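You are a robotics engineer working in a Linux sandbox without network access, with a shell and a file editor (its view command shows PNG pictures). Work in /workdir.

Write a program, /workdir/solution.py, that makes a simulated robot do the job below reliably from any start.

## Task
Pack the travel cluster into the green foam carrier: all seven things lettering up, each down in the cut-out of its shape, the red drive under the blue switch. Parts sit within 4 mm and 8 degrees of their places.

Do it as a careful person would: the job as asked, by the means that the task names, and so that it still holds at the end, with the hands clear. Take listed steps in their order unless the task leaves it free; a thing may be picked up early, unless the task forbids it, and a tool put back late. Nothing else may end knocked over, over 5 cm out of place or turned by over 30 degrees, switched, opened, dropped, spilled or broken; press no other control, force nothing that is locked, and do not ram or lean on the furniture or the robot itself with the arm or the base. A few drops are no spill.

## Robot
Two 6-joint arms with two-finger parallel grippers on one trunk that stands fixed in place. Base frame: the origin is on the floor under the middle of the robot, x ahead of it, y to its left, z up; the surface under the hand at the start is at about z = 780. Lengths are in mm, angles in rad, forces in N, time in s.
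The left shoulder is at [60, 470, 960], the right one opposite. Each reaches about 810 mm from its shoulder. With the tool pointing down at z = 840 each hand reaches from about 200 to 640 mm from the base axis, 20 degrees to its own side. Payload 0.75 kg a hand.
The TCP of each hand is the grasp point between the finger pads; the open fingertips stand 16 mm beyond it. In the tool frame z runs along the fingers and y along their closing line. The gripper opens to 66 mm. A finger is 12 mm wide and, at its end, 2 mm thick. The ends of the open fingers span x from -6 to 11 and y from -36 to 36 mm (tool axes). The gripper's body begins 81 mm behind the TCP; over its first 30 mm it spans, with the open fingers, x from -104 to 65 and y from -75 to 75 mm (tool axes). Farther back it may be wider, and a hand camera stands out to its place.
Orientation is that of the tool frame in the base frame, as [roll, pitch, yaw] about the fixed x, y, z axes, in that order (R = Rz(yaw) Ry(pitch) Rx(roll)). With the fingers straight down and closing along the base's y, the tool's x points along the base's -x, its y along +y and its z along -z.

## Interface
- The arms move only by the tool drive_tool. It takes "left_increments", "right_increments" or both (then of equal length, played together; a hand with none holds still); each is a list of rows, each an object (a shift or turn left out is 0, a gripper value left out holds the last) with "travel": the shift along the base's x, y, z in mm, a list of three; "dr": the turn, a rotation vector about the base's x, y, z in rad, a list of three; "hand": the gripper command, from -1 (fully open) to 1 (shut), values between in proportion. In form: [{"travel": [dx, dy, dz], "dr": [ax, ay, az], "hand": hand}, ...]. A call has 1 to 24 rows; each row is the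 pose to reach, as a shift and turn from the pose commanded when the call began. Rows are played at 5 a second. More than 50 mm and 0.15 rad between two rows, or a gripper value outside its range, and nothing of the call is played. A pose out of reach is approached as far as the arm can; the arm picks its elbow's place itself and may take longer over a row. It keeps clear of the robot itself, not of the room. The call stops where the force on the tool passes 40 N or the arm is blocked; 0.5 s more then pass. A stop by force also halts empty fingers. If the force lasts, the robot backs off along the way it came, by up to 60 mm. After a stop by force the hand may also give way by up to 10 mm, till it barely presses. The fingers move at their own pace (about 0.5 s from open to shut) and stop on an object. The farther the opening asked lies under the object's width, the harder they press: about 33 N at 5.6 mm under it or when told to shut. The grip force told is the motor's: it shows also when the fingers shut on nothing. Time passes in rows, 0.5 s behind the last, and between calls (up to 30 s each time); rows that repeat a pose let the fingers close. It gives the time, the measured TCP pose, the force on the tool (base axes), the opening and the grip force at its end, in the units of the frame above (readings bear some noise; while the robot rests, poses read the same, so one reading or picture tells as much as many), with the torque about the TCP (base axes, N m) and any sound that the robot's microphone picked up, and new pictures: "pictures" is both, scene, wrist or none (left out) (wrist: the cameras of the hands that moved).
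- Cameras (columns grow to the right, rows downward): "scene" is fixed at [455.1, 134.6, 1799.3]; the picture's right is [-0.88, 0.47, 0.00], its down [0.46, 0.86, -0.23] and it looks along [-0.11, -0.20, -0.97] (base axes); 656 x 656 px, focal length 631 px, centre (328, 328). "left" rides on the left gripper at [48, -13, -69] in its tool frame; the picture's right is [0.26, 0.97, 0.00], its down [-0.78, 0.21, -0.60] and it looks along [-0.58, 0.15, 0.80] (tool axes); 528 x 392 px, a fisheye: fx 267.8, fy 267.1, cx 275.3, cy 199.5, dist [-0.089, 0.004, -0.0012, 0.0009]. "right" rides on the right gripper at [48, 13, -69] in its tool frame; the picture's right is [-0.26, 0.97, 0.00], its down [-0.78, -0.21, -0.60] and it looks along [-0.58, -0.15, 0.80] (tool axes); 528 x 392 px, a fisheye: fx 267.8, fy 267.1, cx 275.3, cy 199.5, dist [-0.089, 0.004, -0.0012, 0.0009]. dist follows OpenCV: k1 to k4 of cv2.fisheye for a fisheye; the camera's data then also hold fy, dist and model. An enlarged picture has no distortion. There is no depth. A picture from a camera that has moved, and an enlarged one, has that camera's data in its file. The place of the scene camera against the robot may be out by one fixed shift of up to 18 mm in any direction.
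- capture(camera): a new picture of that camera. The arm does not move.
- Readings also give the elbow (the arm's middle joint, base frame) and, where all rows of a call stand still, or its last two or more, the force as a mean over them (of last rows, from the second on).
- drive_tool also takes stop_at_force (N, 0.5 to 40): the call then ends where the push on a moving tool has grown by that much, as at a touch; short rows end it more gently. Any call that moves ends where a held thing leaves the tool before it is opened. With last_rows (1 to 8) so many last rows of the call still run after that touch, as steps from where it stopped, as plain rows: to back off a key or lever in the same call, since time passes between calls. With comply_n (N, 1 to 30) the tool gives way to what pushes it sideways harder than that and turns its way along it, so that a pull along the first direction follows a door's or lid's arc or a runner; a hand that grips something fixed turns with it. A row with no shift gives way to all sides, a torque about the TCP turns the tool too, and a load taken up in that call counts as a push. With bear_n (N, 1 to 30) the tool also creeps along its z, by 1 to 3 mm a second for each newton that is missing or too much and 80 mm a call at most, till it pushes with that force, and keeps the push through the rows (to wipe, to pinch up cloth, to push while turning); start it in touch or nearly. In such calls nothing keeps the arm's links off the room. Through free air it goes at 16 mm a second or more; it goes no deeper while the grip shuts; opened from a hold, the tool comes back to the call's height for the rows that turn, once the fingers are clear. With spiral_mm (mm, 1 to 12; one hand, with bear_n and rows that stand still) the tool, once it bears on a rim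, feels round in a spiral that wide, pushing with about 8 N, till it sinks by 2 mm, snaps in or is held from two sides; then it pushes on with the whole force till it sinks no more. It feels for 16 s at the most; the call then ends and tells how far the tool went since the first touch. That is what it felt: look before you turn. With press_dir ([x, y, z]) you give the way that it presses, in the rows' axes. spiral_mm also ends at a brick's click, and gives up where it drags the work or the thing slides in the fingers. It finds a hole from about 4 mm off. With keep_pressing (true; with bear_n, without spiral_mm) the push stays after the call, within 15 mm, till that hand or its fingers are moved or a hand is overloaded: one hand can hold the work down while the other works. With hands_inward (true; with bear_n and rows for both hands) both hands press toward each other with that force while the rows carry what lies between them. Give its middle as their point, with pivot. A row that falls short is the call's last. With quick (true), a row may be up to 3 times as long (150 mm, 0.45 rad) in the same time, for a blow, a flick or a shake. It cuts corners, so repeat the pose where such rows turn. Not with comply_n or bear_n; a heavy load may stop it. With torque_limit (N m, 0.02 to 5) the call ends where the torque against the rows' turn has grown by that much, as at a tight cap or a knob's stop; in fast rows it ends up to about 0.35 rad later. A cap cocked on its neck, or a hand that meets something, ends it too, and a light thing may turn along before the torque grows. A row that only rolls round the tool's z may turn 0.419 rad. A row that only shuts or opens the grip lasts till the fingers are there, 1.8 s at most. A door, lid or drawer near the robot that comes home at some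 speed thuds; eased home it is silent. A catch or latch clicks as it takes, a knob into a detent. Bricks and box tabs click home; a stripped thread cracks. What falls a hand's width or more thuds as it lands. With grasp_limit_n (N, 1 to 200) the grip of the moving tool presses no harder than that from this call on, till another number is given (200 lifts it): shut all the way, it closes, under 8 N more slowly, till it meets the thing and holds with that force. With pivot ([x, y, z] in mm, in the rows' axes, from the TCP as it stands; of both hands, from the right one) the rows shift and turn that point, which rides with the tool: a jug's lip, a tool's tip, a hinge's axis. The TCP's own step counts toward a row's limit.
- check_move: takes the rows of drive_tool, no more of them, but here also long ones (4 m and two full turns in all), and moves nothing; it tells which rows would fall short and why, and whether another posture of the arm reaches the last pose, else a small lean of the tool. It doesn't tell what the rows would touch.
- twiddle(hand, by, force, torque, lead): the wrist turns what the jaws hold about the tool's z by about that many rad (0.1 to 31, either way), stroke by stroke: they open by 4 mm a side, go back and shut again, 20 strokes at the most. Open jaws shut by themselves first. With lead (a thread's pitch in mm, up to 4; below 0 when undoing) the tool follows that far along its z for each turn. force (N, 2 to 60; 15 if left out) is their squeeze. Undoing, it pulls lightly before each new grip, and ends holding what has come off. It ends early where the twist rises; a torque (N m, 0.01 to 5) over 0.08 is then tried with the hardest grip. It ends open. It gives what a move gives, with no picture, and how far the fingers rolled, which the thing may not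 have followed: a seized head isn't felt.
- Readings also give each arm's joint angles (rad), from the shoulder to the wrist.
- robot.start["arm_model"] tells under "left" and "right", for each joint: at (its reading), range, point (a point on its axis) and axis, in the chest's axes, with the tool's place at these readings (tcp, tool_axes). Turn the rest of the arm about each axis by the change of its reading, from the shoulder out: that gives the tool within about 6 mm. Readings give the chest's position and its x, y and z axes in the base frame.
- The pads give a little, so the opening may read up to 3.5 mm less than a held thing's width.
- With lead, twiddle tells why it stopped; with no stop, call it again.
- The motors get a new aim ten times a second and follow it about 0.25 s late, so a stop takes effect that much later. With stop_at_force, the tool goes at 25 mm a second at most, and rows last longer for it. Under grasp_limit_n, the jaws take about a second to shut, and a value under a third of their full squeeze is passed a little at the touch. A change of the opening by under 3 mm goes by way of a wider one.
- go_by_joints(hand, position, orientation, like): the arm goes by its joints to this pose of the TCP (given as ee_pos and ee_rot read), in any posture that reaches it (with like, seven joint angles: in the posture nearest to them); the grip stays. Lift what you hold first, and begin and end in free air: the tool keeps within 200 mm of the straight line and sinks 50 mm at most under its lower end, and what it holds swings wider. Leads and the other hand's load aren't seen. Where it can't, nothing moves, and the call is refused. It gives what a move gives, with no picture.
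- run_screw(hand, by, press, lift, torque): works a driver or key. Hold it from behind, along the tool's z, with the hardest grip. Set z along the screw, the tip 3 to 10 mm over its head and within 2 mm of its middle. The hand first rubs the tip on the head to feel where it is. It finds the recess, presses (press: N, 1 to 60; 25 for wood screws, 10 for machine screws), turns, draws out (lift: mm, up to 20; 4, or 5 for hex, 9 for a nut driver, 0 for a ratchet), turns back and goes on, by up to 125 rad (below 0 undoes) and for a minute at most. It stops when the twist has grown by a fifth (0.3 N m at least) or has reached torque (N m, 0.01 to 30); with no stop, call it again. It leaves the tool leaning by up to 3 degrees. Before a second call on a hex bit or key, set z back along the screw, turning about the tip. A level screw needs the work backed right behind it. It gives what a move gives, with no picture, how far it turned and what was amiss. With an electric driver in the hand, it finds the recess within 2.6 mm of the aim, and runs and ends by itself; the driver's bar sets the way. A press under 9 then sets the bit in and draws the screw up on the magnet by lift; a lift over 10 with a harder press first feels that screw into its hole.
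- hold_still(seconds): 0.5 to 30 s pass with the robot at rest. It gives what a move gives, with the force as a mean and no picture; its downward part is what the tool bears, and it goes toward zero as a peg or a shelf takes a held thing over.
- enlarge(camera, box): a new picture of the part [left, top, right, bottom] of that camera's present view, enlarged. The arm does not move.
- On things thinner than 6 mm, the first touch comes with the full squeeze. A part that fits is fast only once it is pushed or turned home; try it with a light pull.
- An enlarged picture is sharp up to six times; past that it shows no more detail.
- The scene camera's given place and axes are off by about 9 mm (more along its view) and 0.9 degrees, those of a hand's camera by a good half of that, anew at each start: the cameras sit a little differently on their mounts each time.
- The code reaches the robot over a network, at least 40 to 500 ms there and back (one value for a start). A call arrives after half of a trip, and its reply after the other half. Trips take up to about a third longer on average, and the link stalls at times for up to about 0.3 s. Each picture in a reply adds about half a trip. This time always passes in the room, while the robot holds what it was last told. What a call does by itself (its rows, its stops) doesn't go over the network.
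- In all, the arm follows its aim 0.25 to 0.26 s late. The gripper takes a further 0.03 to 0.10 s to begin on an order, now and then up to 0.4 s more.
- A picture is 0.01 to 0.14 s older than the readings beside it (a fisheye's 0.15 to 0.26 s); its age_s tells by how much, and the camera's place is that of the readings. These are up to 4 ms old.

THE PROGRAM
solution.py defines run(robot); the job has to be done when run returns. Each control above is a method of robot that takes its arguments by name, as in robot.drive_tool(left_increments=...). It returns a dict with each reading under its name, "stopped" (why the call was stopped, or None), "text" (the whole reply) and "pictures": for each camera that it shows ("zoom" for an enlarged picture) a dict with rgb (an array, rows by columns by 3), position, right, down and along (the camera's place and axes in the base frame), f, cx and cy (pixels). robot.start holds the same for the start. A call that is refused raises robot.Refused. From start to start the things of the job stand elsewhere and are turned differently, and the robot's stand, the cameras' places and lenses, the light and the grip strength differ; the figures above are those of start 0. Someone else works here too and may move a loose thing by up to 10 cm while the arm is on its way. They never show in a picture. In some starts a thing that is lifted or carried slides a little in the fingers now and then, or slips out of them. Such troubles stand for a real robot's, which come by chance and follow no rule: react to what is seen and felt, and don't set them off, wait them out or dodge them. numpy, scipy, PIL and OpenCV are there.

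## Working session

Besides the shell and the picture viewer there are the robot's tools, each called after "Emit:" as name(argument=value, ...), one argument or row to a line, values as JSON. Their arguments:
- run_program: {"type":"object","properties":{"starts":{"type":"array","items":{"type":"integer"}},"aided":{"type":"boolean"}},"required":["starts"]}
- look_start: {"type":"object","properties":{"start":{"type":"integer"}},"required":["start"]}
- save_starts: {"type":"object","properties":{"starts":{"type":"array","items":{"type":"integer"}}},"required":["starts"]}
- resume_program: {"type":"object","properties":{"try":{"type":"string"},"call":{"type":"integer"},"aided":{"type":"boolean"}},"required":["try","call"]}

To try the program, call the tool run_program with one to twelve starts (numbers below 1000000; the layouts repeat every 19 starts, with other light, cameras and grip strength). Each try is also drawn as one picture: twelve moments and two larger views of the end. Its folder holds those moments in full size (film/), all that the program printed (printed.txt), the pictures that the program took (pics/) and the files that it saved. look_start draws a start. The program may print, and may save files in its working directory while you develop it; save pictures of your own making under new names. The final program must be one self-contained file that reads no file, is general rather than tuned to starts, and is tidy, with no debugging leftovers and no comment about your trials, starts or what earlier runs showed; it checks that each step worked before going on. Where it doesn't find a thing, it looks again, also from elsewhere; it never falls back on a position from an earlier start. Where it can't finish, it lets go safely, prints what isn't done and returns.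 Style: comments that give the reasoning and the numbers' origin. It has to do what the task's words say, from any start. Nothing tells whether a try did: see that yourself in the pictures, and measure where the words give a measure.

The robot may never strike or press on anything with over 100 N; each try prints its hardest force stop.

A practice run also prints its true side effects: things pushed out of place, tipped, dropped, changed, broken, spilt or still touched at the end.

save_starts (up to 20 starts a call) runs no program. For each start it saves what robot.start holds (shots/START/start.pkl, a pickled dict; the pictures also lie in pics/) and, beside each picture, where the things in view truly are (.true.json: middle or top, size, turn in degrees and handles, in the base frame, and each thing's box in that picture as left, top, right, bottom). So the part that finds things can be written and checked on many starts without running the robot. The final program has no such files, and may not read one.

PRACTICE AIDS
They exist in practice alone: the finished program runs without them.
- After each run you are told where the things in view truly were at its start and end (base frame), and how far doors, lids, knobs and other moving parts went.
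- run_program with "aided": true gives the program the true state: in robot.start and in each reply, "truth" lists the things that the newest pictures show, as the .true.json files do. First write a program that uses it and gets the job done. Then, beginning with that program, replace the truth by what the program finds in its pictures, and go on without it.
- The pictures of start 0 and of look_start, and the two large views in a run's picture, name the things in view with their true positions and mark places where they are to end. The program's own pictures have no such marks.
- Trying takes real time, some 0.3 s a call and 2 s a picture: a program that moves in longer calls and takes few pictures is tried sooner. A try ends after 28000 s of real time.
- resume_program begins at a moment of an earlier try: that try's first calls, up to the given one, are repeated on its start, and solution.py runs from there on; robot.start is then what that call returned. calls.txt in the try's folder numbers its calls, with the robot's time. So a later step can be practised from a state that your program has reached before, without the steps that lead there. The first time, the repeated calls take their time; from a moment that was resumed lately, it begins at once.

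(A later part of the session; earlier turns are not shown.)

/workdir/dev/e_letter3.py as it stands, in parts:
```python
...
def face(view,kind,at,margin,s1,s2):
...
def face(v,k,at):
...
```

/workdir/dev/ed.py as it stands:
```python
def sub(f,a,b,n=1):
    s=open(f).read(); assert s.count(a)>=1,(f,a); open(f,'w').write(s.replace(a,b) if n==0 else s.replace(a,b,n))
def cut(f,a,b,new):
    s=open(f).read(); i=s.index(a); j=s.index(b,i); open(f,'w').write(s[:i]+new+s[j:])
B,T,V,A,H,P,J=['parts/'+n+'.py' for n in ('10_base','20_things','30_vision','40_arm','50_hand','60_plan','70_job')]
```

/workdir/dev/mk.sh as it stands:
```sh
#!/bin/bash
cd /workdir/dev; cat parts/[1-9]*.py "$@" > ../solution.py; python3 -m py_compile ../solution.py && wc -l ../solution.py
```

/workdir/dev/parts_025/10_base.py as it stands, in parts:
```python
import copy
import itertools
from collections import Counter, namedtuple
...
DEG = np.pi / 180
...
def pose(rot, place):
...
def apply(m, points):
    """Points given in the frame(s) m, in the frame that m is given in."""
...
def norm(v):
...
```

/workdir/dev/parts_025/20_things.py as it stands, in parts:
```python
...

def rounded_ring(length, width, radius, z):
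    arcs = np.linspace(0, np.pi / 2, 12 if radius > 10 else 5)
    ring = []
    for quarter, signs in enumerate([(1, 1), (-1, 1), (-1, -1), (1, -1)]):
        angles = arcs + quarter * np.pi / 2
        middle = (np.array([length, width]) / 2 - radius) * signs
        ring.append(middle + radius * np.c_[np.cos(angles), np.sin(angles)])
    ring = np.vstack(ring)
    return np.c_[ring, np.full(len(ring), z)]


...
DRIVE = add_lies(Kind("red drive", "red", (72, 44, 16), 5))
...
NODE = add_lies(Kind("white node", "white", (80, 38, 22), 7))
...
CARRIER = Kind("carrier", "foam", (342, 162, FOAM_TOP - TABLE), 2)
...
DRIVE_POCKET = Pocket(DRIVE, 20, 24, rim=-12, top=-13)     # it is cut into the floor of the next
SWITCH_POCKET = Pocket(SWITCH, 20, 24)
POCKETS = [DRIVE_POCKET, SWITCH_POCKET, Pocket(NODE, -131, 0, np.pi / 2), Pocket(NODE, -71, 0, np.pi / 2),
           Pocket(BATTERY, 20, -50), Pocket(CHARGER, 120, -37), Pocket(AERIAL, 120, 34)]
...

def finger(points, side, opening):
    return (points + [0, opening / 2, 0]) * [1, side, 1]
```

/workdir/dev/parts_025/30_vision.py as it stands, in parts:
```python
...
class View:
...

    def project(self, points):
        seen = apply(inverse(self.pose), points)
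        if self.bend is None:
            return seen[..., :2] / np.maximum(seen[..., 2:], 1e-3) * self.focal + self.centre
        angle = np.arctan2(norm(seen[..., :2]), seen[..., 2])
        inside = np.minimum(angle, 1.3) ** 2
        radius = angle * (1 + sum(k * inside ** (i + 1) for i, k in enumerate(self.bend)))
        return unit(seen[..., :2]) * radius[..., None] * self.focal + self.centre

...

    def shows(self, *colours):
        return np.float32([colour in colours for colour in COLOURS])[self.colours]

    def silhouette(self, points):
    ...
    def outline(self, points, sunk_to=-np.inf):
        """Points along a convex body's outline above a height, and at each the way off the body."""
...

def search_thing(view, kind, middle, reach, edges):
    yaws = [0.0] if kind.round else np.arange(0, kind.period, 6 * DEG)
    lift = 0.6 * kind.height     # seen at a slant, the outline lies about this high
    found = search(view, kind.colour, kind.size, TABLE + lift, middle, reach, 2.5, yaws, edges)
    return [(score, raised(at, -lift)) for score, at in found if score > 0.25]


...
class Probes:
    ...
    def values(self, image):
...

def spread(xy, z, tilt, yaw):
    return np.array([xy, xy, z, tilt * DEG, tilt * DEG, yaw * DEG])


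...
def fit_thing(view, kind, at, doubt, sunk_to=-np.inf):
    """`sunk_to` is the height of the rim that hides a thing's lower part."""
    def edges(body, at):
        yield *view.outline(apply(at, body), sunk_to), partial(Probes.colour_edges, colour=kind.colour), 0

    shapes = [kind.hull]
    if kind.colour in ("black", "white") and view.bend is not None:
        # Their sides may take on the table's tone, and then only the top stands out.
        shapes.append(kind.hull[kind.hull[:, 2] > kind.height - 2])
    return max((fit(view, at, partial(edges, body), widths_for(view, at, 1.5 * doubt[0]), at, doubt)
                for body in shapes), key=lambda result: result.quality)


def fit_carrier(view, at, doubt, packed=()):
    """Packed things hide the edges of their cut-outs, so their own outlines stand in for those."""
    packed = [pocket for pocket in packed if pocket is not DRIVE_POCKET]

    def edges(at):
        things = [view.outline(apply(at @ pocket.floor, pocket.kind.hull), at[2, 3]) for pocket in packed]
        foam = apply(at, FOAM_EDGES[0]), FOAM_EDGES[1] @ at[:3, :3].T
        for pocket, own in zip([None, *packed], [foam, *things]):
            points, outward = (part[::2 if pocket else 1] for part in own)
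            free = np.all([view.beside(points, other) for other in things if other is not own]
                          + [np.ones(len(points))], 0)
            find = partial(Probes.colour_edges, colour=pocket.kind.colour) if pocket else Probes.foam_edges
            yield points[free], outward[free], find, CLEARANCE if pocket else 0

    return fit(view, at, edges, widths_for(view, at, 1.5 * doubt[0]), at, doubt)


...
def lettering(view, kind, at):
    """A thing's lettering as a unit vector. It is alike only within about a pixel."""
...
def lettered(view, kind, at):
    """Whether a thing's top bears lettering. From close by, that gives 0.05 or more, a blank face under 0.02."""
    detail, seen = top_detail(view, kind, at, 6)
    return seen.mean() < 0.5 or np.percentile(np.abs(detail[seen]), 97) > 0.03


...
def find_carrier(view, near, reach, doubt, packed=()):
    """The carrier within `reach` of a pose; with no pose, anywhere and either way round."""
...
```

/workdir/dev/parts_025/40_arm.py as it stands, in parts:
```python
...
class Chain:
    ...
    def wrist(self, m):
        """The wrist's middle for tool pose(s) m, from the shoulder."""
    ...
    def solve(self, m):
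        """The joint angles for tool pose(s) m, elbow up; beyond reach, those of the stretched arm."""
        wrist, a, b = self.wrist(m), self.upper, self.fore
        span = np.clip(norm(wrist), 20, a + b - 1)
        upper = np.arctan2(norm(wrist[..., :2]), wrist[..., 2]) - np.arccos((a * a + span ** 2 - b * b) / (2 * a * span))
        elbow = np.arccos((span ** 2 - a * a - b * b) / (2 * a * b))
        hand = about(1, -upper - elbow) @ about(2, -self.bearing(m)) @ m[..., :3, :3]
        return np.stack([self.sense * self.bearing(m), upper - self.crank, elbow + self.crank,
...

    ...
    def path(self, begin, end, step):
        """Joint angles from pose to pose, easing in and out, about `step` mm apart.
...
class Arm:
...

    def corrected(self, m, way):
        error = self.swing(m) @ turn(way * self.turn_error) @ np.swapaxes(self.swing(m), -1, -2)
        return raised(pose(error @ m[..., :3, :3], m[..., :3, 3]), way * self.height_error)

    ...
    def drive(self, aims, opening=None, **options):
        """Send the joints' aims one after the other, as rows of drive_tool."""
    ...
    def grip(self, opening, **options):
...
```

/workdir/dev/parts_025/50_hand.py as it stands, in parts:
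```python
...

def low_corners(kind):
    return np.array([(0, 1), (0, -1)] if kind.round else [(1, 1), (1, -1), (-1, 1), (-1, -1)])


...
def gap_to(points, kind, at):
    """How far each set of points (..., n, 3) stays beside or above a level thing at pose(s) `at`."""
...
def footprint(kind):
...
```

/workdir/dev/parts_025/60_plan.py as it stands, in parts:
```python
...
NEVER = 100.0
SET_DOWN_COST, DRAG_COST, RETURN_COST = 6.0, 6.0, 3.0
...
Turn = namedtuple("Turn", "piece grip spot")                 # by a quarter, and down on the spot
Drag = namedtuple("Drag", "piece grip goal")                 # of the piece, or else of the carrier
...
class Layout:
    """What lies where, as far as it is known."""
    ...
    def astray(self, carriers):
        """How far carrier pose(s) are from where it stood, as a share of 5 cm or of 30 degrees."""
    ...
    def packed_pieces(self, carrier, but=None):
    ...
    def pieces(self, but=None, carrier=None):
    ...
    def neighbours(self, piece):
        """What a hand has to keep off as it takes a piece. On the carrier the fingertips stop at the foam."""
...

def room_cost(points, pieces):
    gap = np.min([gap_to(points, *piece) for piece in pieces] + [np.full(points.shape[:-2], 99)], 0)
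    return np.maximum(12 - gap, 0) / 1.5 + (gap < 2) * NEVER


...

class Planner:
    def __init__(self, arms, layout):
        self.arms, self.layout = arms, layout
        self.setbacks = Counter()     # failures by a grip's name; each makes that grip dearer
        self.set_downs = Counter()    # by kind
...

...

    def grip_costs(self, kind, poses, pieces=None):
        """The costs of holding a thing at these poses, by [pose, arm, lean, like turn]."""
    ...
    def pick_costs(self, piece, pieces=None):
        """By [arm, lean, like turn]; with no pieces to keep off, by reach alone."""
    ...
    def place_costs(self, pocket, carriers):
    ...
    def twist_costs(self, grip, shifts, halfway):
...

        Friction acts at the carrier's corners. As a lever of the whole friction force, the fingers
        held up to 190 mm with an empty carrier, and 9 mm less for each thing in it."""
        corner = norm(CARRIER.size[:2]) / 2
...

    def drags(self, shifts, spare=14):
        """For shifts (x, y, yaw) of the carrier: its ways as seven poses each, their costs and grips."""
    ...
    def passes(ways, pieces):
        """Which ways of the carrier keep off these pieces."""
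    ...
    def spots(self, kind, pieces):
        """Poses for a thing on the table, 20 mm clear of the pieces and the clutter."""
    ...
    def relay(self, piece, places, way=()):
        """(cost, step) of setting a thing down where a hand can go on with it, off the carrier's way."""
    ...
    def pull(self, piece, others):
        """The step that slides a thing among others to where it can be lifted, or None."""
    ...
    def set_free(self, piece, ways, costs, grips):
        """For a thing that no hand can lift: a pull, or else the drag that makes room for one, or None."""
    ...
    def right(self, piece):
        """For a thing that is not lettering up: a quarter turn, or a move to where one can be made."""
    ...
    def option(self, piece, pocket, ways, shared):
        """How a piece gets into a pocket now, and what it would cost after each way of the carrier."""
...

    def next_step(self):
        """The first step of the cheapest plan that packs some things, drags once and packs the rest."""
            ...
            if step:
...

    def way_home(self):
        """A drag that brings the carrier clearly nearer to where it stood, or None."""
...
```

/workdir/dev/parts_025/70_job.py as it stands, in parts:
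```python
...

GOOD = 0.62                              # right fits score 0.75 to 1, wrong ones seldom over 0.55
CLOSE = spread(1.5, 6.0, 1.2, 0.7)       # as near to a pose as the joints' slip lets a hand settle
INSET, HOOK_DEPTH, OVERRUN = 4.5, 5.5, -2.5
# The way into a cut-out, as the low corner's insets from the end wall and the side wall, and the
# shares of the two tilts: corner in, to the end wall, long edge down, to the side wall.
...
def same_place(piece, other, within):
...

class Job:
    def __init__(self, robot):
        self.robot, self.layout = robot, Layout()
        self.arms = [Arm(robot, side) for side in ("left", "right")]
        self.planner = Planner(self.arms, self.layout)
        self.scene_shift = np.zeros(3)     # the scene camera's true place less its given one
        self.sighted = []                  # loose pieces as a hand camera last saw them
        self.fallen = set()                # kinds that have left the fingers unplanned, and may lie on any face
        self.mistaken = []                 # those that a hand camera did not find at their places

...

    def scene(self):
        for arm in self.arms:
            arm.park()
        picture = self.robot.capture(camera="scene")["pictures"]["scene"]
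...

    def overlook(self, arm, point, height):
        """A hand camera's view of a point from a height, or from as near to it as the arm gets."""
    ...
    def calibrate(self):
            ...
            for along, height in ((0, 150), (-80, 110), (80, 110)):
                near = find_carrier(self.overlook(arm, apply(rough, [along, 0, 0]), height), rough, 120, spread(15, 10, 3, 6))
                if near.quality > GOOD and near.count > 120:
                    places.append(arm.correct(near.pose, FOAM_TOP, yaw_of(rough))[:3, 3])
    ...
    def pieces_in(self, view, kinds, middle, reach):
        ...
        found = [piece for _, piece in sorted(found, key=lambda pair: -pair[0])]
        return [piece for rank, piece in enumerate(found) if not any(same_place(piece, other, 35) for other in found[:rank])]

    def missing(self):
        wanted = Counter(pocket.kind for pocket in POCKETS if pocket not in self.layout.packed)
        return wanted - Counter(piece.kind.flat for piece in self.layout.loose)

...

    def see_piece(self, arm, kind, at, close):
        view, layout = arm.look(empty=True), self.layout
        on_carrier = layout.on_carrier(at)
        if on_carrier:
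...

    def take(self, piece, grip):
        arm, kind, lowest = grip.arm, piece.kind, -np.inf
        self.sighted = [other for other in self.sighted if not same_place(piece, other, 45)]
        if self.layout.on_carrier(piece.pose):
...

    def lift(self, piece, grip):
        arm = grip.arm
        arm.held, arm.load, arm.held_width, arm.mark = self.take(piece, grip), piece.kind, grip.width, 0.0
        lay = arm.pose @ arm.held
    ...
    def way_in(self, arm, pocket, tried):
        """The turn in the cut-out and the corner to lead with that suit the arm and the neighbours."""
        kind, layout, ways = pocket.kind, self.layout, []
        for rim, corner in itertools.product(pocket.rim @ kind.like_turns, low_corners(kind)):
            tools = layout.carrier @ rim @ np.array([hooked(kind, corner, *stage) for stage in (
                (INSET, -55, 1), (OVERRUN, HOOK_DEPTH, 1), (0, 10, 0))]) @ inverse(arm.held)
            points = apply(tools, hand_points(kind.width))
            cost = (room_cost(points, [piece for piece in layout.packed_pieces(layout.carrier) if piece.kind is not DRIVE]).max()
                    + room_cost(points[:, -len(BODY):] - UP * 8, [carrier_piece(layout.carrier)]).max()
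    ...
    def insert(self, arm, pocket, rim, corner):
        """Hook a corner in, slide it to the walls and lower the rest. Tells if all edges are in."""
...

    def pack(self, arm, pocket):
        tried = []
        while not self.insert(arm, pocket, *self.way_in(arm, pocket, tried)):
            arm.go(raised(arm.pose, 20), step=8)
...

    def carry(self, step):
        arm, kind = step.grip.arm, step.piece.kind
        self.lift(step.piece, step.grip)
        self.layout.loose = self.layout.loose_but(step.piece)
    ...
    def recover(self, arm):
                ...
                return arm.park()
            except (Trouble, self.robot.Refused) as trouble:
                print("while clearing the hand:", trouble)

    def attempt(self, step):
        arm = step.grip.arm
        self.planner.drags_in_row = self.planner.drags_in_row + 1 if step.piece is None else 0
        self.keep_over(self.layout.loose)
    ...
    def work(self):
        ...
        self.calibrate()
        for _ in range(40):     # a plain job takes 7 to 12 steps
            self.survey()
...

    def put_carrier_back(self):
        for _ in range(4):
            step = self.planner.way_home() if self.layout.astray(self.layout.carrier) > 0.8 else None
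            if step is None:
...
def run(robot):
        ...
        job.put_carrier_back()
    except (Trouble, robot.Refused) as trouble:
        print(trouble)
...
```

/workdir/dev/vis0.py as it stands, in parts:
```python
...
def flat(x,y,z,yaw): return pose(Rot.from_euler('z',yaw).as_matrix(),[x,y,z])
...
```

```bash
cd /workdir/dev; cat > /tmp/e.py <<'EOF'
import sys; sys.path.insert(0,'.')
from ed import *
sub(B,'import copy\n','''"""Pack the seven things of the travel cluster into the green foam carrier.

The work is a loop: look at the whole table, choose one step, make it, check it.

- The scene camera finds the carrier and the things by their colours and outlines.
- The arms' readings err by more than a cut-out's clearance, so every grip and every insertion is
  steered by the hand's camera, which sees the fingers, the thing and the carrier in one picture.
- A thing goes in tilted, one corner first, and the cut-out's walls lead it to its place.
- What one hand cannot reach is set down for the other, or is slid nearer. If that is the carrier,
  it is slid back at the end.
- A thing that slips out is looked for again, and is turned lettering up if it fell on another face.

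Lengths are in mm and angles in rad, in the robot's base frame unless another is named.
"""

import copy
''')
sub(V,'97) > 0.03','97) > 0.025')
sub(V,'"""Whether a thing\'s top bears lettering. From close by, that gives 0.05 or more, a blank face under 0.02."""',
 '"""Whether a thing\'s top bears lettering: from close by that gives 0.035 or more, a blank face under 0.02."""')
sub(T,'''def rounded_ring(length, width, radius, z):
''','''def rounded_ring(length, width, radius, z):
    """Points round a level rectangle with rounded corners, anticlockwise."""
''')
sub(T,'''def finger(points, side, opening):
''','''def finger(points, side, opening):
    """Points of the finger on one side (-1 or 1), in the tool frame."""
''')
sub(V,'''    def project(self, points):
''','''    def project(self, points):
        """The pixels of points in the room; `bend` holds a fisheye's four coefficients."""
''')
sub(V,'''    def shows(self, *colours):
''','''    def shows(self, *colours):
        """An image that is 1 where a pixel has one of these colours."""
''')
sub(V,'''def search_thing(view, kind, middle, reach, edges):
''','''def search_thing(view, kind, middle, reach, edges):
    """[(score, pose)] of what may be a thing of this kind on the table."""
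''')
sub(V,'''def spread(xy, z, tilt, yaw):
''','''def spread(xy, z, tilt, yaw):
    """How far a pose may be off, given in mm and degrees, for each of its six freedoms."""
''')
sub(V,'''    """`sunk_to` is the height of the rim that hides a thing's lower part."""''','''    """Fit a thing's outline. `sunk_to` is the height of a rim that hides its lower part."""''')
sub(V,'''    """Packed things hide the edges of their cut-outs, so their own outlines stand in for those."""''','''    """Fit the foam's edges. Packed things hide those of their cut-outs, so their outlines stand in."""''')
sub(A,'''        upper = np.arctan2(norm(wrist[..., :2]), wrist[..., 2]) - np.arccos((a * a + span ** 2 - b * b) / (2 * a * span))
''','''        upper = np.arctan2(norm(wrist[..., :2]), wrist[..., 2])
        upper = upper - np.arccos((a * a + span ** 2 - b * b) / (2 * a * span))
''')
sub(A,'''    def corrected(self, m, way):
''','''    def corrected(self, m, way):
        """From read pose(s) to true ones (way 1), or back (way -1)."""
''')
sub(H,'''def low_corners(kind):
''','''def low_corners(kind):
    """The corners that a thing may lead with, as the signs of their x and y."""
''')
sub(P,'''def room_cost(points, pieces):
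''','''def room_cost(points, pieces):
    """A hand wants 12 mm to its neighbours, about what a pose from the scene camera may be off."""
''')
sub(P,'''        Friction acts at the carrier's corners. As a lever of the whole friction force, the fingers
        held up to 190 mm with an empty carrier, and 9 mm less for each thing in it."""''','''        Friction acts at the carrier's corners. As a lever of the whole friction force, the fingers
        bear 190 mm (measured) with an empty carrier, and 9 mm less for each thing in it."""''')
sub(P,'''class Planner:
''','''class Planner:
    """Weighs the ways to go on from the layout as it is. It moves nothing."""

''')
cut(P,'    def next_step(self):','    def way_home','''    def ready_piece(self, piece):
        """The step that a piece needs before it can be packed at all, or None."""
        kind = piece.kind
        step = None if kind is kind.flat else self.right(piece)
        if not step and kind.height == kind.flat.height and self.pick_costs(piece).min() >= NEVER:
            step = self.pull(piece, self.layout.pieces(but=piece))
        return step

    def carrier_ways(self):
        """The drags worth weighing, 20 mm and 15 degrees apart, as `drags` gives them. The first is to stay."""
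        layout, marks = self.layout, np.arange(-160, 161, 20)
        shifts = np.array(sorted(itertools.product(marks[:11], marks, np.arange(-45, 46, 15) * DEG), key=norm))
        ways, costs, grips = self.drags(shifts)
        costs += DRAG_COST * 2 ** self.drags_in_row + norm(shifts * [1, 1, 120]) / 25
        costs += RETURN_COST * (layout.astray(ways[:, -1]) > 0.8)
        costs[~self.passes(ways, [piece for piece in layout.loose if piece.kind is not piece.kind.flat])] = np.inf
        costs[0] = 0
        return [values[np.isfinite(costs)] for values in (ways, costs, grips)]

    def plans(self, ways, way_costs):
        """Plans that pack some things, drag once and pack the rest, the cheapest first.

        Each is (cost, number of the way, option by pocket, by pocket and way whether it comes first)."""
        layout, plans = self.layout, []
        # A thing can change hands only where the carrier leaves room in the reach of both.
        shared = self.spots(NODE, [])
        shared = shared[self.grip_costs(NODE, shared)[:, :, :4].min((2, 3)).max(1) < NEVER][::3]
        shared = gap_to(apply(shared, footprint(NODE)[::3]), CARRIER, ways[:, -1:]).max(1, initial=0) > 25
        options = {(number, pocket): self.option(piece, pocket, ways, shared)
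                   for number, piece in enumerate(layout.loose) for pocket in POCKETS
                   if pocket.kind is piece.kind and pocket not in layout.packed}
        nodes = [pair for pair in options if pair[1].kind is NODE]     # they may go into either cut-out
        count = min(len({number for number, _ in nodes}), len({pocket for _, pocket in nodes}))
        for some in itertools.combinations(nodes, count):
            if len(set(sum(some, ()))) < 2 * count:
                continue
            chosen = {pocket: option for (number, pocket), option in options.items()
                      if (number, pocket) in some or pocket.kind is not NODE}
            first = {pocket: one.cost < np.minimum(one.later + 1.5, NEVER) for pocket, one in chosen.items()}
            if SWITCH_POCKET in first and DRIVE_POCKET not in layout.packed:
                first[SWITCH_POCKET] &= first.get(DRIVE_POCKET, False)
            sums = way_costs + sum(np.where(first[pocket], one.cost, one.later) for pocket, one in chosen.items())
            plans += [(sums[way], way, chosen, first) for way in np.flatnonzero(sums <= sums[0])]
        return sorted(plans, key=lambda plan: plan[0])

    def next_step(self):
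        """The first step of the cheapest plan that can be begun, or None. The switch waits for the drive."""
        layout = self.layout
        step = next(filter(None, map(self.ready_piece, layout.loose)), None)
        if step:
            return step
        ways, way_costs, grips = self.carrier_ways()
        for rank, (_, way, chosen, first) in enumerate(self.plans(ways, way_costs)):
            ready = [option for pocket, option in chosen.items() if first[pocket][way]
                     and (pocket is not SWITCH_POCKET or DRIVE_POCKET in layout.packed)]
            if ready:
                return min(ready, key=lambda option: option.cost).step
            blockers = [(option.step.piece, pocket) for pocket, option in chosen.items() if option.in_way[way]]
            if way and not blockers:
                return Drag(None, grips[way], ways[way, -1])
            for piece, pocket in blockers if rank < 12 else []:
                places = np.minimum(self.place_costs(pocket, ways[way, -1:])[0], 20)     # a second drag may follow
                cost, step = self.relay(piece, places, ways[way])
                if cost < NEVER:
                    return step
        return next(filter(None, (self.set_free(piece, ways, way_costs, grips) for piece in layout.loose
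                                  if self.pick_costs(piece, layout.neighbours(piece)).min() >= NEVER)), None)

''')
sub(J,'''                near = find_carrier(self.overlook(arm, apply(rough, [along, 0, 0]), height), rough, 120, spread(15, 10, 3, 6))
''','''                view = self.overlook(arm, apply(rough, [along, 0, 0]), height)
                near = find_carrier(view, rough, 120, spread(15, 10, 3, 6))
''')
sub(J,'''        return [piece for rank, piece in enumerate(found) if not any(same_place(piece, other, 35) for other in found[:rank])]
''','''        return [piece for rank, piece in enumerate(found)
                if not any(same_place(piece, other, 35) for other in found[:rank])]
''')
sub(J,'''        kind, layout, ways = pocket.kind, self.layout, []
''','''        kind, layout, ways = pocket.kind, self.layout, []
        others = [piece for piece in layout.packed_pieces(layout.carrier) if piece.kind is not DRIVE]
''')
sub(J,'''room_cost(points, [piece for piece in layout.packed_pieces(layout.carrier) if piece.kind is not DRIVE]).max()''','''room_cost(points, others).max()''')
sub(J,'''GOOD = 0.62                              # right fits score 0.75 to 1, wrong ones seldom over 0.55
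''','''GOOD = 0.62                              # a right fit's quality is 0.75 to 1, a wrong one's under 0.55
''')
sub(J,'''INSET, HOOK_DEPTH, OVERRUN = 4.5, 5.5, -2.5
''','''INSET, HOOK_DEPTH = 4.5, 5.5             # of the low corner: each over twice the 2 mm that a hand errs
OVERRUN = -2.5                           # an aim this far into a wall makes the soft arm rest on it lightly
''')
sub(J,'''class Job:
    def __init__(self, robot):
        self.robot, self.layout = robot, Layout()
''','''class Job:
    """Makes the planner's steps, and keeps the layout true by looking."""

    def __init__(self, robot):
        self.robot, self.layout = robot, Layout()
        # The last two come of a picture or a layout that leaves a sum nothing to work on.
        self.troubles = (Trouble, robot.Refused, ValueError, cv2.error)
''')
sub(J,'''    def scene(self):
''','''    def scene(self):
        """The scene camera's view, with both arms out of its way."""
''')
sub(J,'''    def missing(self):
''','''    def missing(self):
        """The kinds of the things that are neither packed nor found, with their counts."""
''')
sub(J,'''    def see_piece(self, arm, kind, at, close):
''','''    def see_piece(self, arm, kind, at, close):
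        """A thing's pose as the hand's camera sees it. If it doesn't lie as expected, a new plan is due."""
''')
sub(J,'''    def take(self, piece, grip):
''','''    def take(self, piece, grip):
        """Take hold of a loose piece; gives its pose in the tool frame."""
''')
sub(J,'''    def lift(self, piece, grip):
''','''    def lift(self, piece, grip):
        """Raise a piece a little and look at it. One that is held by under 4.5 mm is put back."""
''')
sub(J,'''    def pack(self, arm, pocket):
''','''    def pack(self, arm, pocket):
        """The fingers open only once the thing is seen within its cut-out; it sinks the rest by itself."""
''')
sub(J,'''    def carry(self, step):
''','''    def carry(self, step):
        """Make a Carry or a Turn."""
''')
sub(J,'''    def attempt(self, step):
''','''    def attempt(self, step):
        """Make a step. If it fails, the hand is cleared and the planner learns to prefer another grip."""
''')
sub(J,'''    def put_carrier_back(self):
''','''    def put_carrier_back(self):
        """Slide the carrier back till it is well within 5 cm and 30 degrees of where it stood."""
''')
sub(J,'except (Trouble, self.robot.Refused) as trouble:','except self.troubles as trouble:',0)
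sub(J,'except (Trouble, robot.Refused) as trouble:','except job.troubles as trouble:')
sub(J,'''     # a plain job takes 7 to 12 steps''','''     # seven things, with room for set-downs, drags and slips''')
EOF
python3 /tmp/e.py; awk 'length>120{print FILENAME": "FNR": "length}' parts/*.py; ./mk.sh harness.py; (timeout 550 python3 e_plan.py "range(0,19)" 2>&1 | tail -22 | cut -c1-220) & (timeout 550 python3 e_rand.py "range(0,25)" 2>&1 | tail -26 | cut -c1-160) > /tmp/r.txt; wait; cat /tmp/r.txt
```

```text
2009 ../solution.py
0 OK  d1 r1 8s no:l0 ae:l-20 no:r-26 dr:r0>(306,-32) dr:l0 sw:l0 DRAGl(-20,-140,-30;26) ba:r0 ch:r-10 home(0.0)
1 OK  d1 r2 12s no:l0 ba:l-20 no:r-26 dr:r0>(322,-64) dr:l-10 sw:l0 ae:r-10>(434,-32) ae:l-20 DRAGl(-20,-140,-45;26) ch:r-10 home(0.0)
2 OK  d1 r3 13s no:l0 no:r-20 dr:r0>(306,-32) dr:l0 sw:l0 ba:r0>(322,-64) ba:l-10 ae:r-20>(370,-80) ae:l-20 DRAGl(-20,20,0;0) ch:l-26
3 OK  d1 r1 7s no:l0 ba:r0 ae:r0 DRAGl(-20,0,15;0) dr:r-10 no:r-10 sw:l-26 ch:r-33>(562,-224) ch:r0
4 OK  d1 r3 11s ae:l-10 DRAGl(-120,20,0;10) no:l-10 no:r-20 dr:r0>(338,-96) dr:l-20 sw:l0 ch:r0>(354,-80) ch:l-20 ba:r0>(322,-96) ba:l-20 home(0.0)
5 OK  d1 r1 8s ae:r-10 ba:l-26 DRAGr(-40,-80,-15;10) dr:r0 no:r-10 ch:r10 sw:l-26 no:l0>(290,160) no:r-26 home(0.0)
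6 OK  d0 r2 7s dr:l0 sw:l0 no:l0 ba:l-10 no:l10 ch:r0>(338,-16) ch:l0 ae:r0>(306,-32) ae:l0
7 OK  d1 r1 10s no:l0 dr:r0>(290,-64) DRAGl(-120,-40,-30;10) ch:r0 ba:r0 ae:r-10 dr:l10 sw:l-10 no:r-26 home(0.5)
8 OK  d1 r2 8s ba:r0>(306,-32) ba:l0 DRAGl(-20,20,45;20) ae:r0 no:l-10 ch:r-10 dr:r-26 sw:l-10 no:r0>(290,-112) no:l-20 home(1.2) home(0.7)
9 OK  d1 r2 11s no:r-10 no:l-10 dr:r0>(514,-320) DRAGr(-60,-120,-30;26) ba:r0 ch:r0 dr:r-10 ae:r-20 sw:l0>(290,112) sw:r-20 home(0.0)
10 OK  d1 r1 6s no:l0 ch:r-10 DRAGl(-20,-20,0;0) ae:r-10 ba:r-20 dr:r-26 sw:l0 no:r-20>(290,-112) no:l-20
11 OK  d1 r1 8s no:r-10 no:l-26 DRAGr(-40,-80,-30;20) ba:r0 dr:r-10 ch:r-10 ae:r-26 sw:l0>(354,80) sw:r-20 home(0.0)
12 OK  d1 r3 13s dr:l-26 sw:l-26 ch:r-10>(386,16) ch:l0 ba:r0>(370,-32) DRAGl(-60,20,45;10) ba:l-10 no:l-10 ae:r-33 no:r0>(402,-48) no:l-20 home(0.8)
13 OK  d0 r0 4s PULLl[-41.  91.][20. -6. 38.] ch:r0 no:l-10 ae:r-10 ba:r-10 no:l-20 dr:r-20 sw:l-10
14 OK  d1 r3 12s ba:r0>(514,-368) DRAGl(-100,-140,-15;26) dr:r0 no:r0 ae:r0 ba:r-10 ch:r-20 no:l0>(338,64) no:r10 sw:l0>(338,80) sw:r-20 home(0.0)
15 OK  d1 r0 4s no:l0 ba:r0 ch:r0 ae:r0 DRAGl(-40,-20,15;0) dr:r0 no:r-10 sw:l-26 home(0.0)
16 OK  d3 r3 14s dr:r0>(466,-320) ba:r0>(306,-320) DRAGr(-140,-120,45;10) dr:r0 ba:r0 no:r0 ae:r-10 ch:r-20 DRAGr(0,40,0;0) sw:l-10 DRAGr(0,-20,0;0) no:l0>(290,128) no:r-20 home(0.5)
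17 OK  d1 r4 13s PULLr[-90.  79.][150.  12.  30.] no:l0 DRAGl(-80,100,0;0) dr:l-10 sw:l0 ba:r0>(338,-16) ba:l0 ae:r0>(354,-48) ae:l-10 ch:r0>(370,-80) ch:l-20 no:l-33>(450,64) no:l0 home(0.0)
18 OK  d0 r1 6s no:r0 ba:r0 no:l10 dr:r-10 ch:r-20 ae:r-33 sw:l0>(338,96) sw:r-20
0: 0 OK  d0 r5 12s sw:l0
1: 0 OK  d1 r1 7s home(0.0)
2: 0 OK  d1 r1 9s home(0.0)
3: 0 OK  d1 r2 14s home(0.0)
4: 0 OK  d1 r1 12s home(0.0)
5: 0 OK  d1 r2 10s home(0.2)
6: 0 OK  d1 r1 6s home(0.0)
7: 0 OK  d0 r4 13s ba:l0
8: 0 OK  d1 r1 12s home(0.0)
9: 0 OK  d1 r1 8s home(0.0)
10: 0 OK  d1 r3 16s home(0.0)
11: 0 OK  d1 r2 9s home(0.3)
12: 0 OK  d0 r3 8s sw:l0
13: 0 OK  d1 r3 10s home(0.0)
14: 0 OK  d1 r4 12s home(0.0)
15: 0 OK  d1 r1 9s home(0.0)
16: 0 OK  d1 r0 5s home(0.0)
17: 0 OK  d1 r2 7s home(0.0)
18: 0 OK  d1 r2 8s home(0.0)
19: 0 OK  d1 r0 4s home(0.0)
20: 0 OK  d1 r0 5s home(0.0)
21: 0 OK  d1 r2 9s home(0.0)
22: 0 OK  d0 r1 5s ba:l-10
23: 0 OK  d1 r3 10s home(0.0)
24: 0 OK  d1 r0 5s home(0.4)
```

Emit:
run_program(
  starts=[94,95,96,97,98,99,100,101],
)

```text
start 94: the program ran to its end; ended at 479 s after 258 calls; force stops 0; side effects: none; picture: runs/026_start94/film.png
truly, at the start (base frame, mm): green foam carrier middle [441.0, -62.0, 797.0], turned -2.0 degrees; red pocket drive middle [314.0, -248.0, 788.0], turned -42.0 degrees; blue pocket switch middle [444.0, 232.0, 791.0], turned 74.0 degrees; white slim node middle [448.0, 114.0, 791.0], turned -42.0 degrees; white slim node middle [524.0, -313.0, 791.0], turned -55.0 degrees; orange battery middle [354.0, -387.0, 792.0], turned -155.0 degrees; black charger middle [601.0, -310.0, 794.0], turned -86.0 degrees; yellow puck aerial middle [460.0, -520.0, 791.0], turned -94.0 degrees
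truly, at the end (base frame, mm): green foam carrier middle [440.0, -63.0, 797.0], turned -2.0 degrees; red pocket drive middle [461.0, -41.0, 793.0], turned 178.0 degrees; blue pocket switch middle [462.0, -41.0, 813.0], turned -2.0 degrees; white slim node middle [308.0, -58.0, 814.0], turned 88.0 degrees; white slim node middle [368.0, -61.0, 814.0], turned -93.0 degrees; orange battery middle [459.0, -113.0, 813.0], turned 177.0 degrees; black charger middle [558.0, -106.0, 811.0], turned -92.0 degrees; yellow puck aerial middle [561.0, -35.0, 813.0], turned 158.0 degrees
truly, parts that move: charge level button slides from 0 (shut) to 1 (open) mm: -0 at the start, -0 to -0 on the way, -0 at the end
the right arm was stopped: stopped in row 7 (right hand): the held thing left the tool; the commanded pose is now the measured one
All seven things are packed.

start 95: the program ran to its end; ended at 636 s after 317 calls; force stops 0; side effects: none; picture: runs/026_start95/film.png
truly, at the start (base frame, mm): green foam carrier middle [469.0, 111.0, 797.0], turned -2.0 degrees; red pocket drive middle [340.0, -190.0, 788.0], turned -48.0 degrees; blue pocket switch middle [460.0, 279.0, 791.0], turned -14.0 degrees; white slim node middle [304.0, 297.0, 791.0], turned 165.0 degrees; white slim node middle [500.0, -141.0, 791.0], turned -161.0 degrees; orange battery middle [467.0, -384.0, 792.0], turned -35.0 degrees; black charger middle [337.0, -331.0, 794.0], turned -118.0 degrees; yellow puck aerial middle [398.0, -53.0, 791.0], turned 153.0 degrees; foam wedge middle [556.0, -313.0, 789.0], turned -90.0 degrees
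truly, at the end (base frame, mm): green foam carrier middle [470.0, 113.0, 797.0], turned -2.0 degrees; blue pocket switch middle [491.0, 137.0, 813.0], turned -2.0 degrees; white slim node middle [400.0, 114.0, 814.0], turned -92.0 degrees; white slim node middle [339.0, 115.0, 814.0], turned -92.0 degrees; orange battery middle [487.0, 61.0, 813.0], turned -2.0 degrees; black charger middle [587.0, 72.0, 811.0], turned 88.0 degrees; yellow puck aerial middle [590.0, 143.0, 813.0], turned -168.0 degrees
truly, parts that move: charge level button slides from 0 (shut) to 1 (open) mm: -0 at the start, -0 to -0 on the way, -0 at the end
the left arm was stopped: stopped in row 8 (left hand): the held thing left the tool; the commanded pose is now the measured one
the black charger is not down in its cut-out
All seven things are packed.

start 96: the program ran to its end; ended at 710 s after 312 calls; force stops 0; side effects: none; picture: runs/026_start96/film.png
truly, at the start (base frame, mm): green foam carrier middle [474.0, 112.0, 797.0], turned 10.0 degrees; red pocket drive middle [453.0, -266.0, 788.0], turned 117.0 degrees; blue pocket switch middle [556.0, 319.0, 791.0], turned -101.0 degrees; white slim node middle [336.0, 320.0, 791.0], turned 17.0 degrees; white slim node middle [407.0, -62.0, 791.0], turned -102.0 degrees; orange battery middle [300.0, -65.0, 792.0], turned 45.0 degrees; black charger middle [471.0, -415.0, 794.0], turned -59.0 degrees; yellow puck aerial middle [533.0, -108.0, 791.0], turned 3.0 degrees
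truly, at the end (base frame, mm): green foam carrier middle [466.0, 108.0, 797.0], turned 7.0 degrees; blue pocket switch middle [483.0, 135.0, 813.0], turned -172.0 degrees; white slim node middle [396.0, 98.0, 814.0], turned -83.0 degrees; white slim node middle [337.0, 91.0, 814.0], turned -83.0 degrees; orange battery middle [491.0, 60.0, 813.0], turned -173.0 degrees; black charger middle [589.0, 85.0, 811.0], turned -173.0 degrees; yellow puck aerial middle [581.0, 155.0, 813.0], turned 114.0 degrees
truly, parts that move: charge level button slides from 0 (shut) to 1 (open) mm: -0 at the start, -0 to -0 on the way, -0 at the end
the white node lies otherwise than was planned for
All seven things are packed.

start 97: the program ran to its end; ended at 497 s after 279 calls; force stops 0; side effects: none; picture: runs/026_start97/film.png
truly, at the start (base frame, mm): green foam carrier middle [457.0, 110.0, 797.0], turned 1.0 degrees; red pocket drive middle [354.0, -248.0, 788.0], turned -90.0 degrees; blue pocket switch middle [481.0, 328.0, 791.0], turned 15.0 degrees; white slim node middle [336.0, 308.0, 791.0], turned -56.0 degrees; white slim node middle [320.0, -131.0, 791.0], turned 159.0 degrees; orange battery middle [432.0, -341.0, 792.0], turned -20.0 degrees; black charger middle [457.0, -49.0, 794.0], turned 25.0 degrees; yellow puck aerial middle [579.0, -130.0, 791.0], turned -20.0 degrees; foam wedge middle [556.0, -313.0, 789.0], turned -90.0 degrees
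truly, at the end (base frame, mm): green foam carrier middle [454.0, 109.0, 797.0], turned 3.0 degrees; blue pocket switch middle [472.0, 135.0, 813.0], turned 3.0 degrees; white slim node middle [383.0, 107.0, 814.0], turned -87.0 degrees; white slim node middle [322.0, 102.0, 814.0], turned 93.0 degrees; orange battery middle [477.0, 61.0, 813.0], turned 3.0 degrees; black charger middle [575.0, 77.0, 811.0], turned 93.0 degrees; yellow puck aerial middle [572.0, 149.0, 813.0], turned 24.0 degrees
truly, parts that move: charge level button slides from 0 (shut) to 1 (open) mm: -0 at the start, -0 to -0 on the way, -0 at the end
the yellow aerial lies otherwise than was planned for
All seven things are packed.

start 98: the program ran to its end; ended at 905 s after 399 calls; force stops 0; side effects: none; picture: runs/026_start98/film.png
truly, at the start (base frame, mm): green foam carrier middle [415.0, -45.0, 797.0], turned -90.0 degrees; red pocket drive middle [290.0, -171.0, 788.0], turned 81.0 degrees; blue pocket switch middle [500.0, 222.0, 791.0], turned 2.0 degrees; white slim node middle [329.0, 229.0, 791.0], turned 90.0 degrees; white slim node middle [530.0, -295.0, 791.0], turned -1.0 degrees; orange battery middle [357.0, -500.0, 792.0], turned -160.0 degrees; black charger middle [582.0, -116.0, 794.0], turned 119.0 degrees; yellow puck aerial middle [373.0, -371.0, 791.0], turned 141.0 degrees; foam wedge middle [556.0, -413.0, 789.0], turned -90.0 degrees; router lead usb plug middle [715.0, -240.0, 784.0], turned 37.0 degrees
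truly, at the end (base frame, mm): green foam carrier middle [420.0, -52.0, 797.0], turned -92.0 degrees; blue pocket switch middle [442.0, -72.0, 813.0], turned -93.0 degrees; white slim node middle [426.0, 80.0, 814.0], turned -2.0 degrees; white slim node middle [424.0, 20.0, 814.0], turned -3.0 degrees; orange battery middle [370.0, -69.0, 813.0], turned -92.0 degrees; black charger middle [377.0, -169.0, 811.0], turned 88.0 degrees; yellow puck aerial middle [448.0, -173.0, 813.0], turned 166.0 degrees
truly, parts that move: charge level button slides from 0 (shut) to 1 (open) mm: -0 at the start, -0 to -0 on the way, -0 at the end
a finger has met something on its way down
a finger has met something on its way down
a finger has met something on its way down
a finger has met something on its way down
a finger has met something on its way down
a finger has met something on its way down
the white node is no longer where it was
the left arm was stopped: stopped in row 24 (left hand): the held thing left the tool; the commanded pose is now the measured one
All seven things are packed.

start 99: the program ran to its end; ended at 539 s after 301 calls; force stops 0; side effects: none; picture: runs/026_start99/film.png
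truly, at the start (base frame, mm): green foam carrier middle [579.0, 94.0, 797.0], turned 67.0 degrees; red pocket drive middle [361.0, -218.0, 788.0], turned -56.0 degrees; blue pocket switch middle [473.0, 386.0, 791.0], turned -27.0 degrees; white slim node middle [344.0, 289.0, 791.0], turned -8.0 degrees; white slim node middle [580.0, -171.0, 791.0], turned 77.0 degrees; orange battery middle [473.0, -276.0, 792.0], turned 137.0 degrees; black charger middle [461.0, -383.0, 794.0], turned 1.0 degrees; yellow puck aerial middle [371.0, 21.0, 791.0], turned 86.0 degrees
truly, at the end (base frame, mm): green foam carrier middle [569.0, 77.0, 797.0], turned 68.0 degrees; blue pocket switch middle [556.0, 106.0, 813.0], turned -112.0 degrees; white slim node middle [542.0, 13.0, 814.0], turned -22.0 degrees; white slim node middle [519.0, -44.0, 814.0], turned -22.0 degrees; orange battery middle [622.0, 78.0, 813.0], turned 68.0 degrees; black charger middle [647.0, 175.0, 811.0], turned 68.0 degrees; yellow puck aerial middle [581.0, 201.0, 813.0], turned 151.0 degrees
truly, parts that move: charge level button slides from 0 (shut) to 1 (open) mm: -0 at the start, -0 to -0 on the way, -0 at the end
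All seven things are packed.

start 100: the program ran to its end; ended at 616 s after 290 calls; force stops 0; side effects: none; picture: runs/026_start100/film.png
truly, at the start (base frame, mm): green foam carrier middle [489.0, 34.0, 797.0], turned 166.0 degrees; red pocket drive middle [434.0, -290.0, 788.0], turned -174.0 degrees; blue pocket switch middle [483.0, 348.0, 791.0], turned -75.0 degrees; white slim node middle [421.0, 228.0, 791.0], turned -142.0 degrees; white slim node middle [330.0, -171.0, 791.0], turned -80.0 degrees; orange battery middle [262.0, -135.0, 792.0], turned 76.0 degrees; black charger middle [328.0, -260.0, 794.0], turned -98.0 degrees; yellow puck aerial middle [403.0, -376.0, 791.0], turned 68.0 degrees; foam wedge middle [556.0, -263.0, 789.0], turned -90.0 degrees
truly, at the end (base frame, mm): green foam carrier middle [498.0, 45.0, 797.0], turned 165.0 degrees; blue pocket switch middle [473.0, 26.0, 813.0], turned -15.0 degrees; white slim node middle [565.0, 25.0, 814.0], turned -105.0 degrees; white slim node middle [623.0, 9.0, 814.0], turned 75.0 degrees; orange battery middle [493.0, 98.0, 813.0], turned 166.0 degrees; black charger middle [393.0, 111.0, 811.0], turned -15.0 degrees; yellow puck aerial middle [373.0, 43.0, 813.0], turned 5.0 degrees
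truly, parts that move: charge level button slides from 0 (shut) to 1 (open) mm: -0 at the start, -0 to -0 on the way, -0 at the end
All seven things are packed.

start 101: the program ran to its end; ended at 416 s after 247 calls; force stops 0; side effects: none; picture: runs/026_start101/film.png
truly, at the start (base frame, mm): green foam carrier middle [440.0, 234.0, 797.0], turned -179.0 degrees; red pocket drive middle [308.0, 65.0, 788.0], turned -118.0 degrees; blue pocket switch middle [443.0, 395.0, 791.0], turned -131.0 degrees; white slim node middle [294.0, 404.0, 791.0], turned 122.0 degrees; white slim node middle [350.0, -45.0, 791.0], turned 108.0 degrees; orange battery middle [466.0, 69.0, 792.0], turned 25.0 degrees; black charger middle [447.0, -223.0, 794.0], turned 35.0 degrees; yellow puck aerial middle [313.0, -362.0, 791.0], turned 43.0 degrees; foam wedge middle [556.0, -263.0, 789.0], turned -90.0 degrees; router lead usb plug middle [715.0, -90.0, 784.0], turned 37.0 degrees; thin foam sliver middle [620.0, -316.0, 781.0], turned -90.0 degrees
truly, at the end (base frame, mm): green foam carrier middle [442.0, 231.0, 797.0], turned -178.0 degrees; blue pocket switch middle [423.0, 207.0, 813.0], turned -178.0 degrees; white slim node middle [513.0, 235.0, 814.0], turned 93.0 degrees; white slim node middle [573.0, 235.0, 814.0], turned 92.0 degrees; orange battery middle [422.0, 280.0, 813.0], turned 2.0 degrees; black charger middle [322.0, 264.0, 811.0], turned 92.0 degrees; yellow puck aerial middle [325.0, 192.0, 813.0], turned 77.0 degrees
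truly, parts that move: charge level button slides from 0 (shut) to 1 (open) mm: -0 at the start, -0 to -0 on the way, -0 at the end
All seven things are packed.
```

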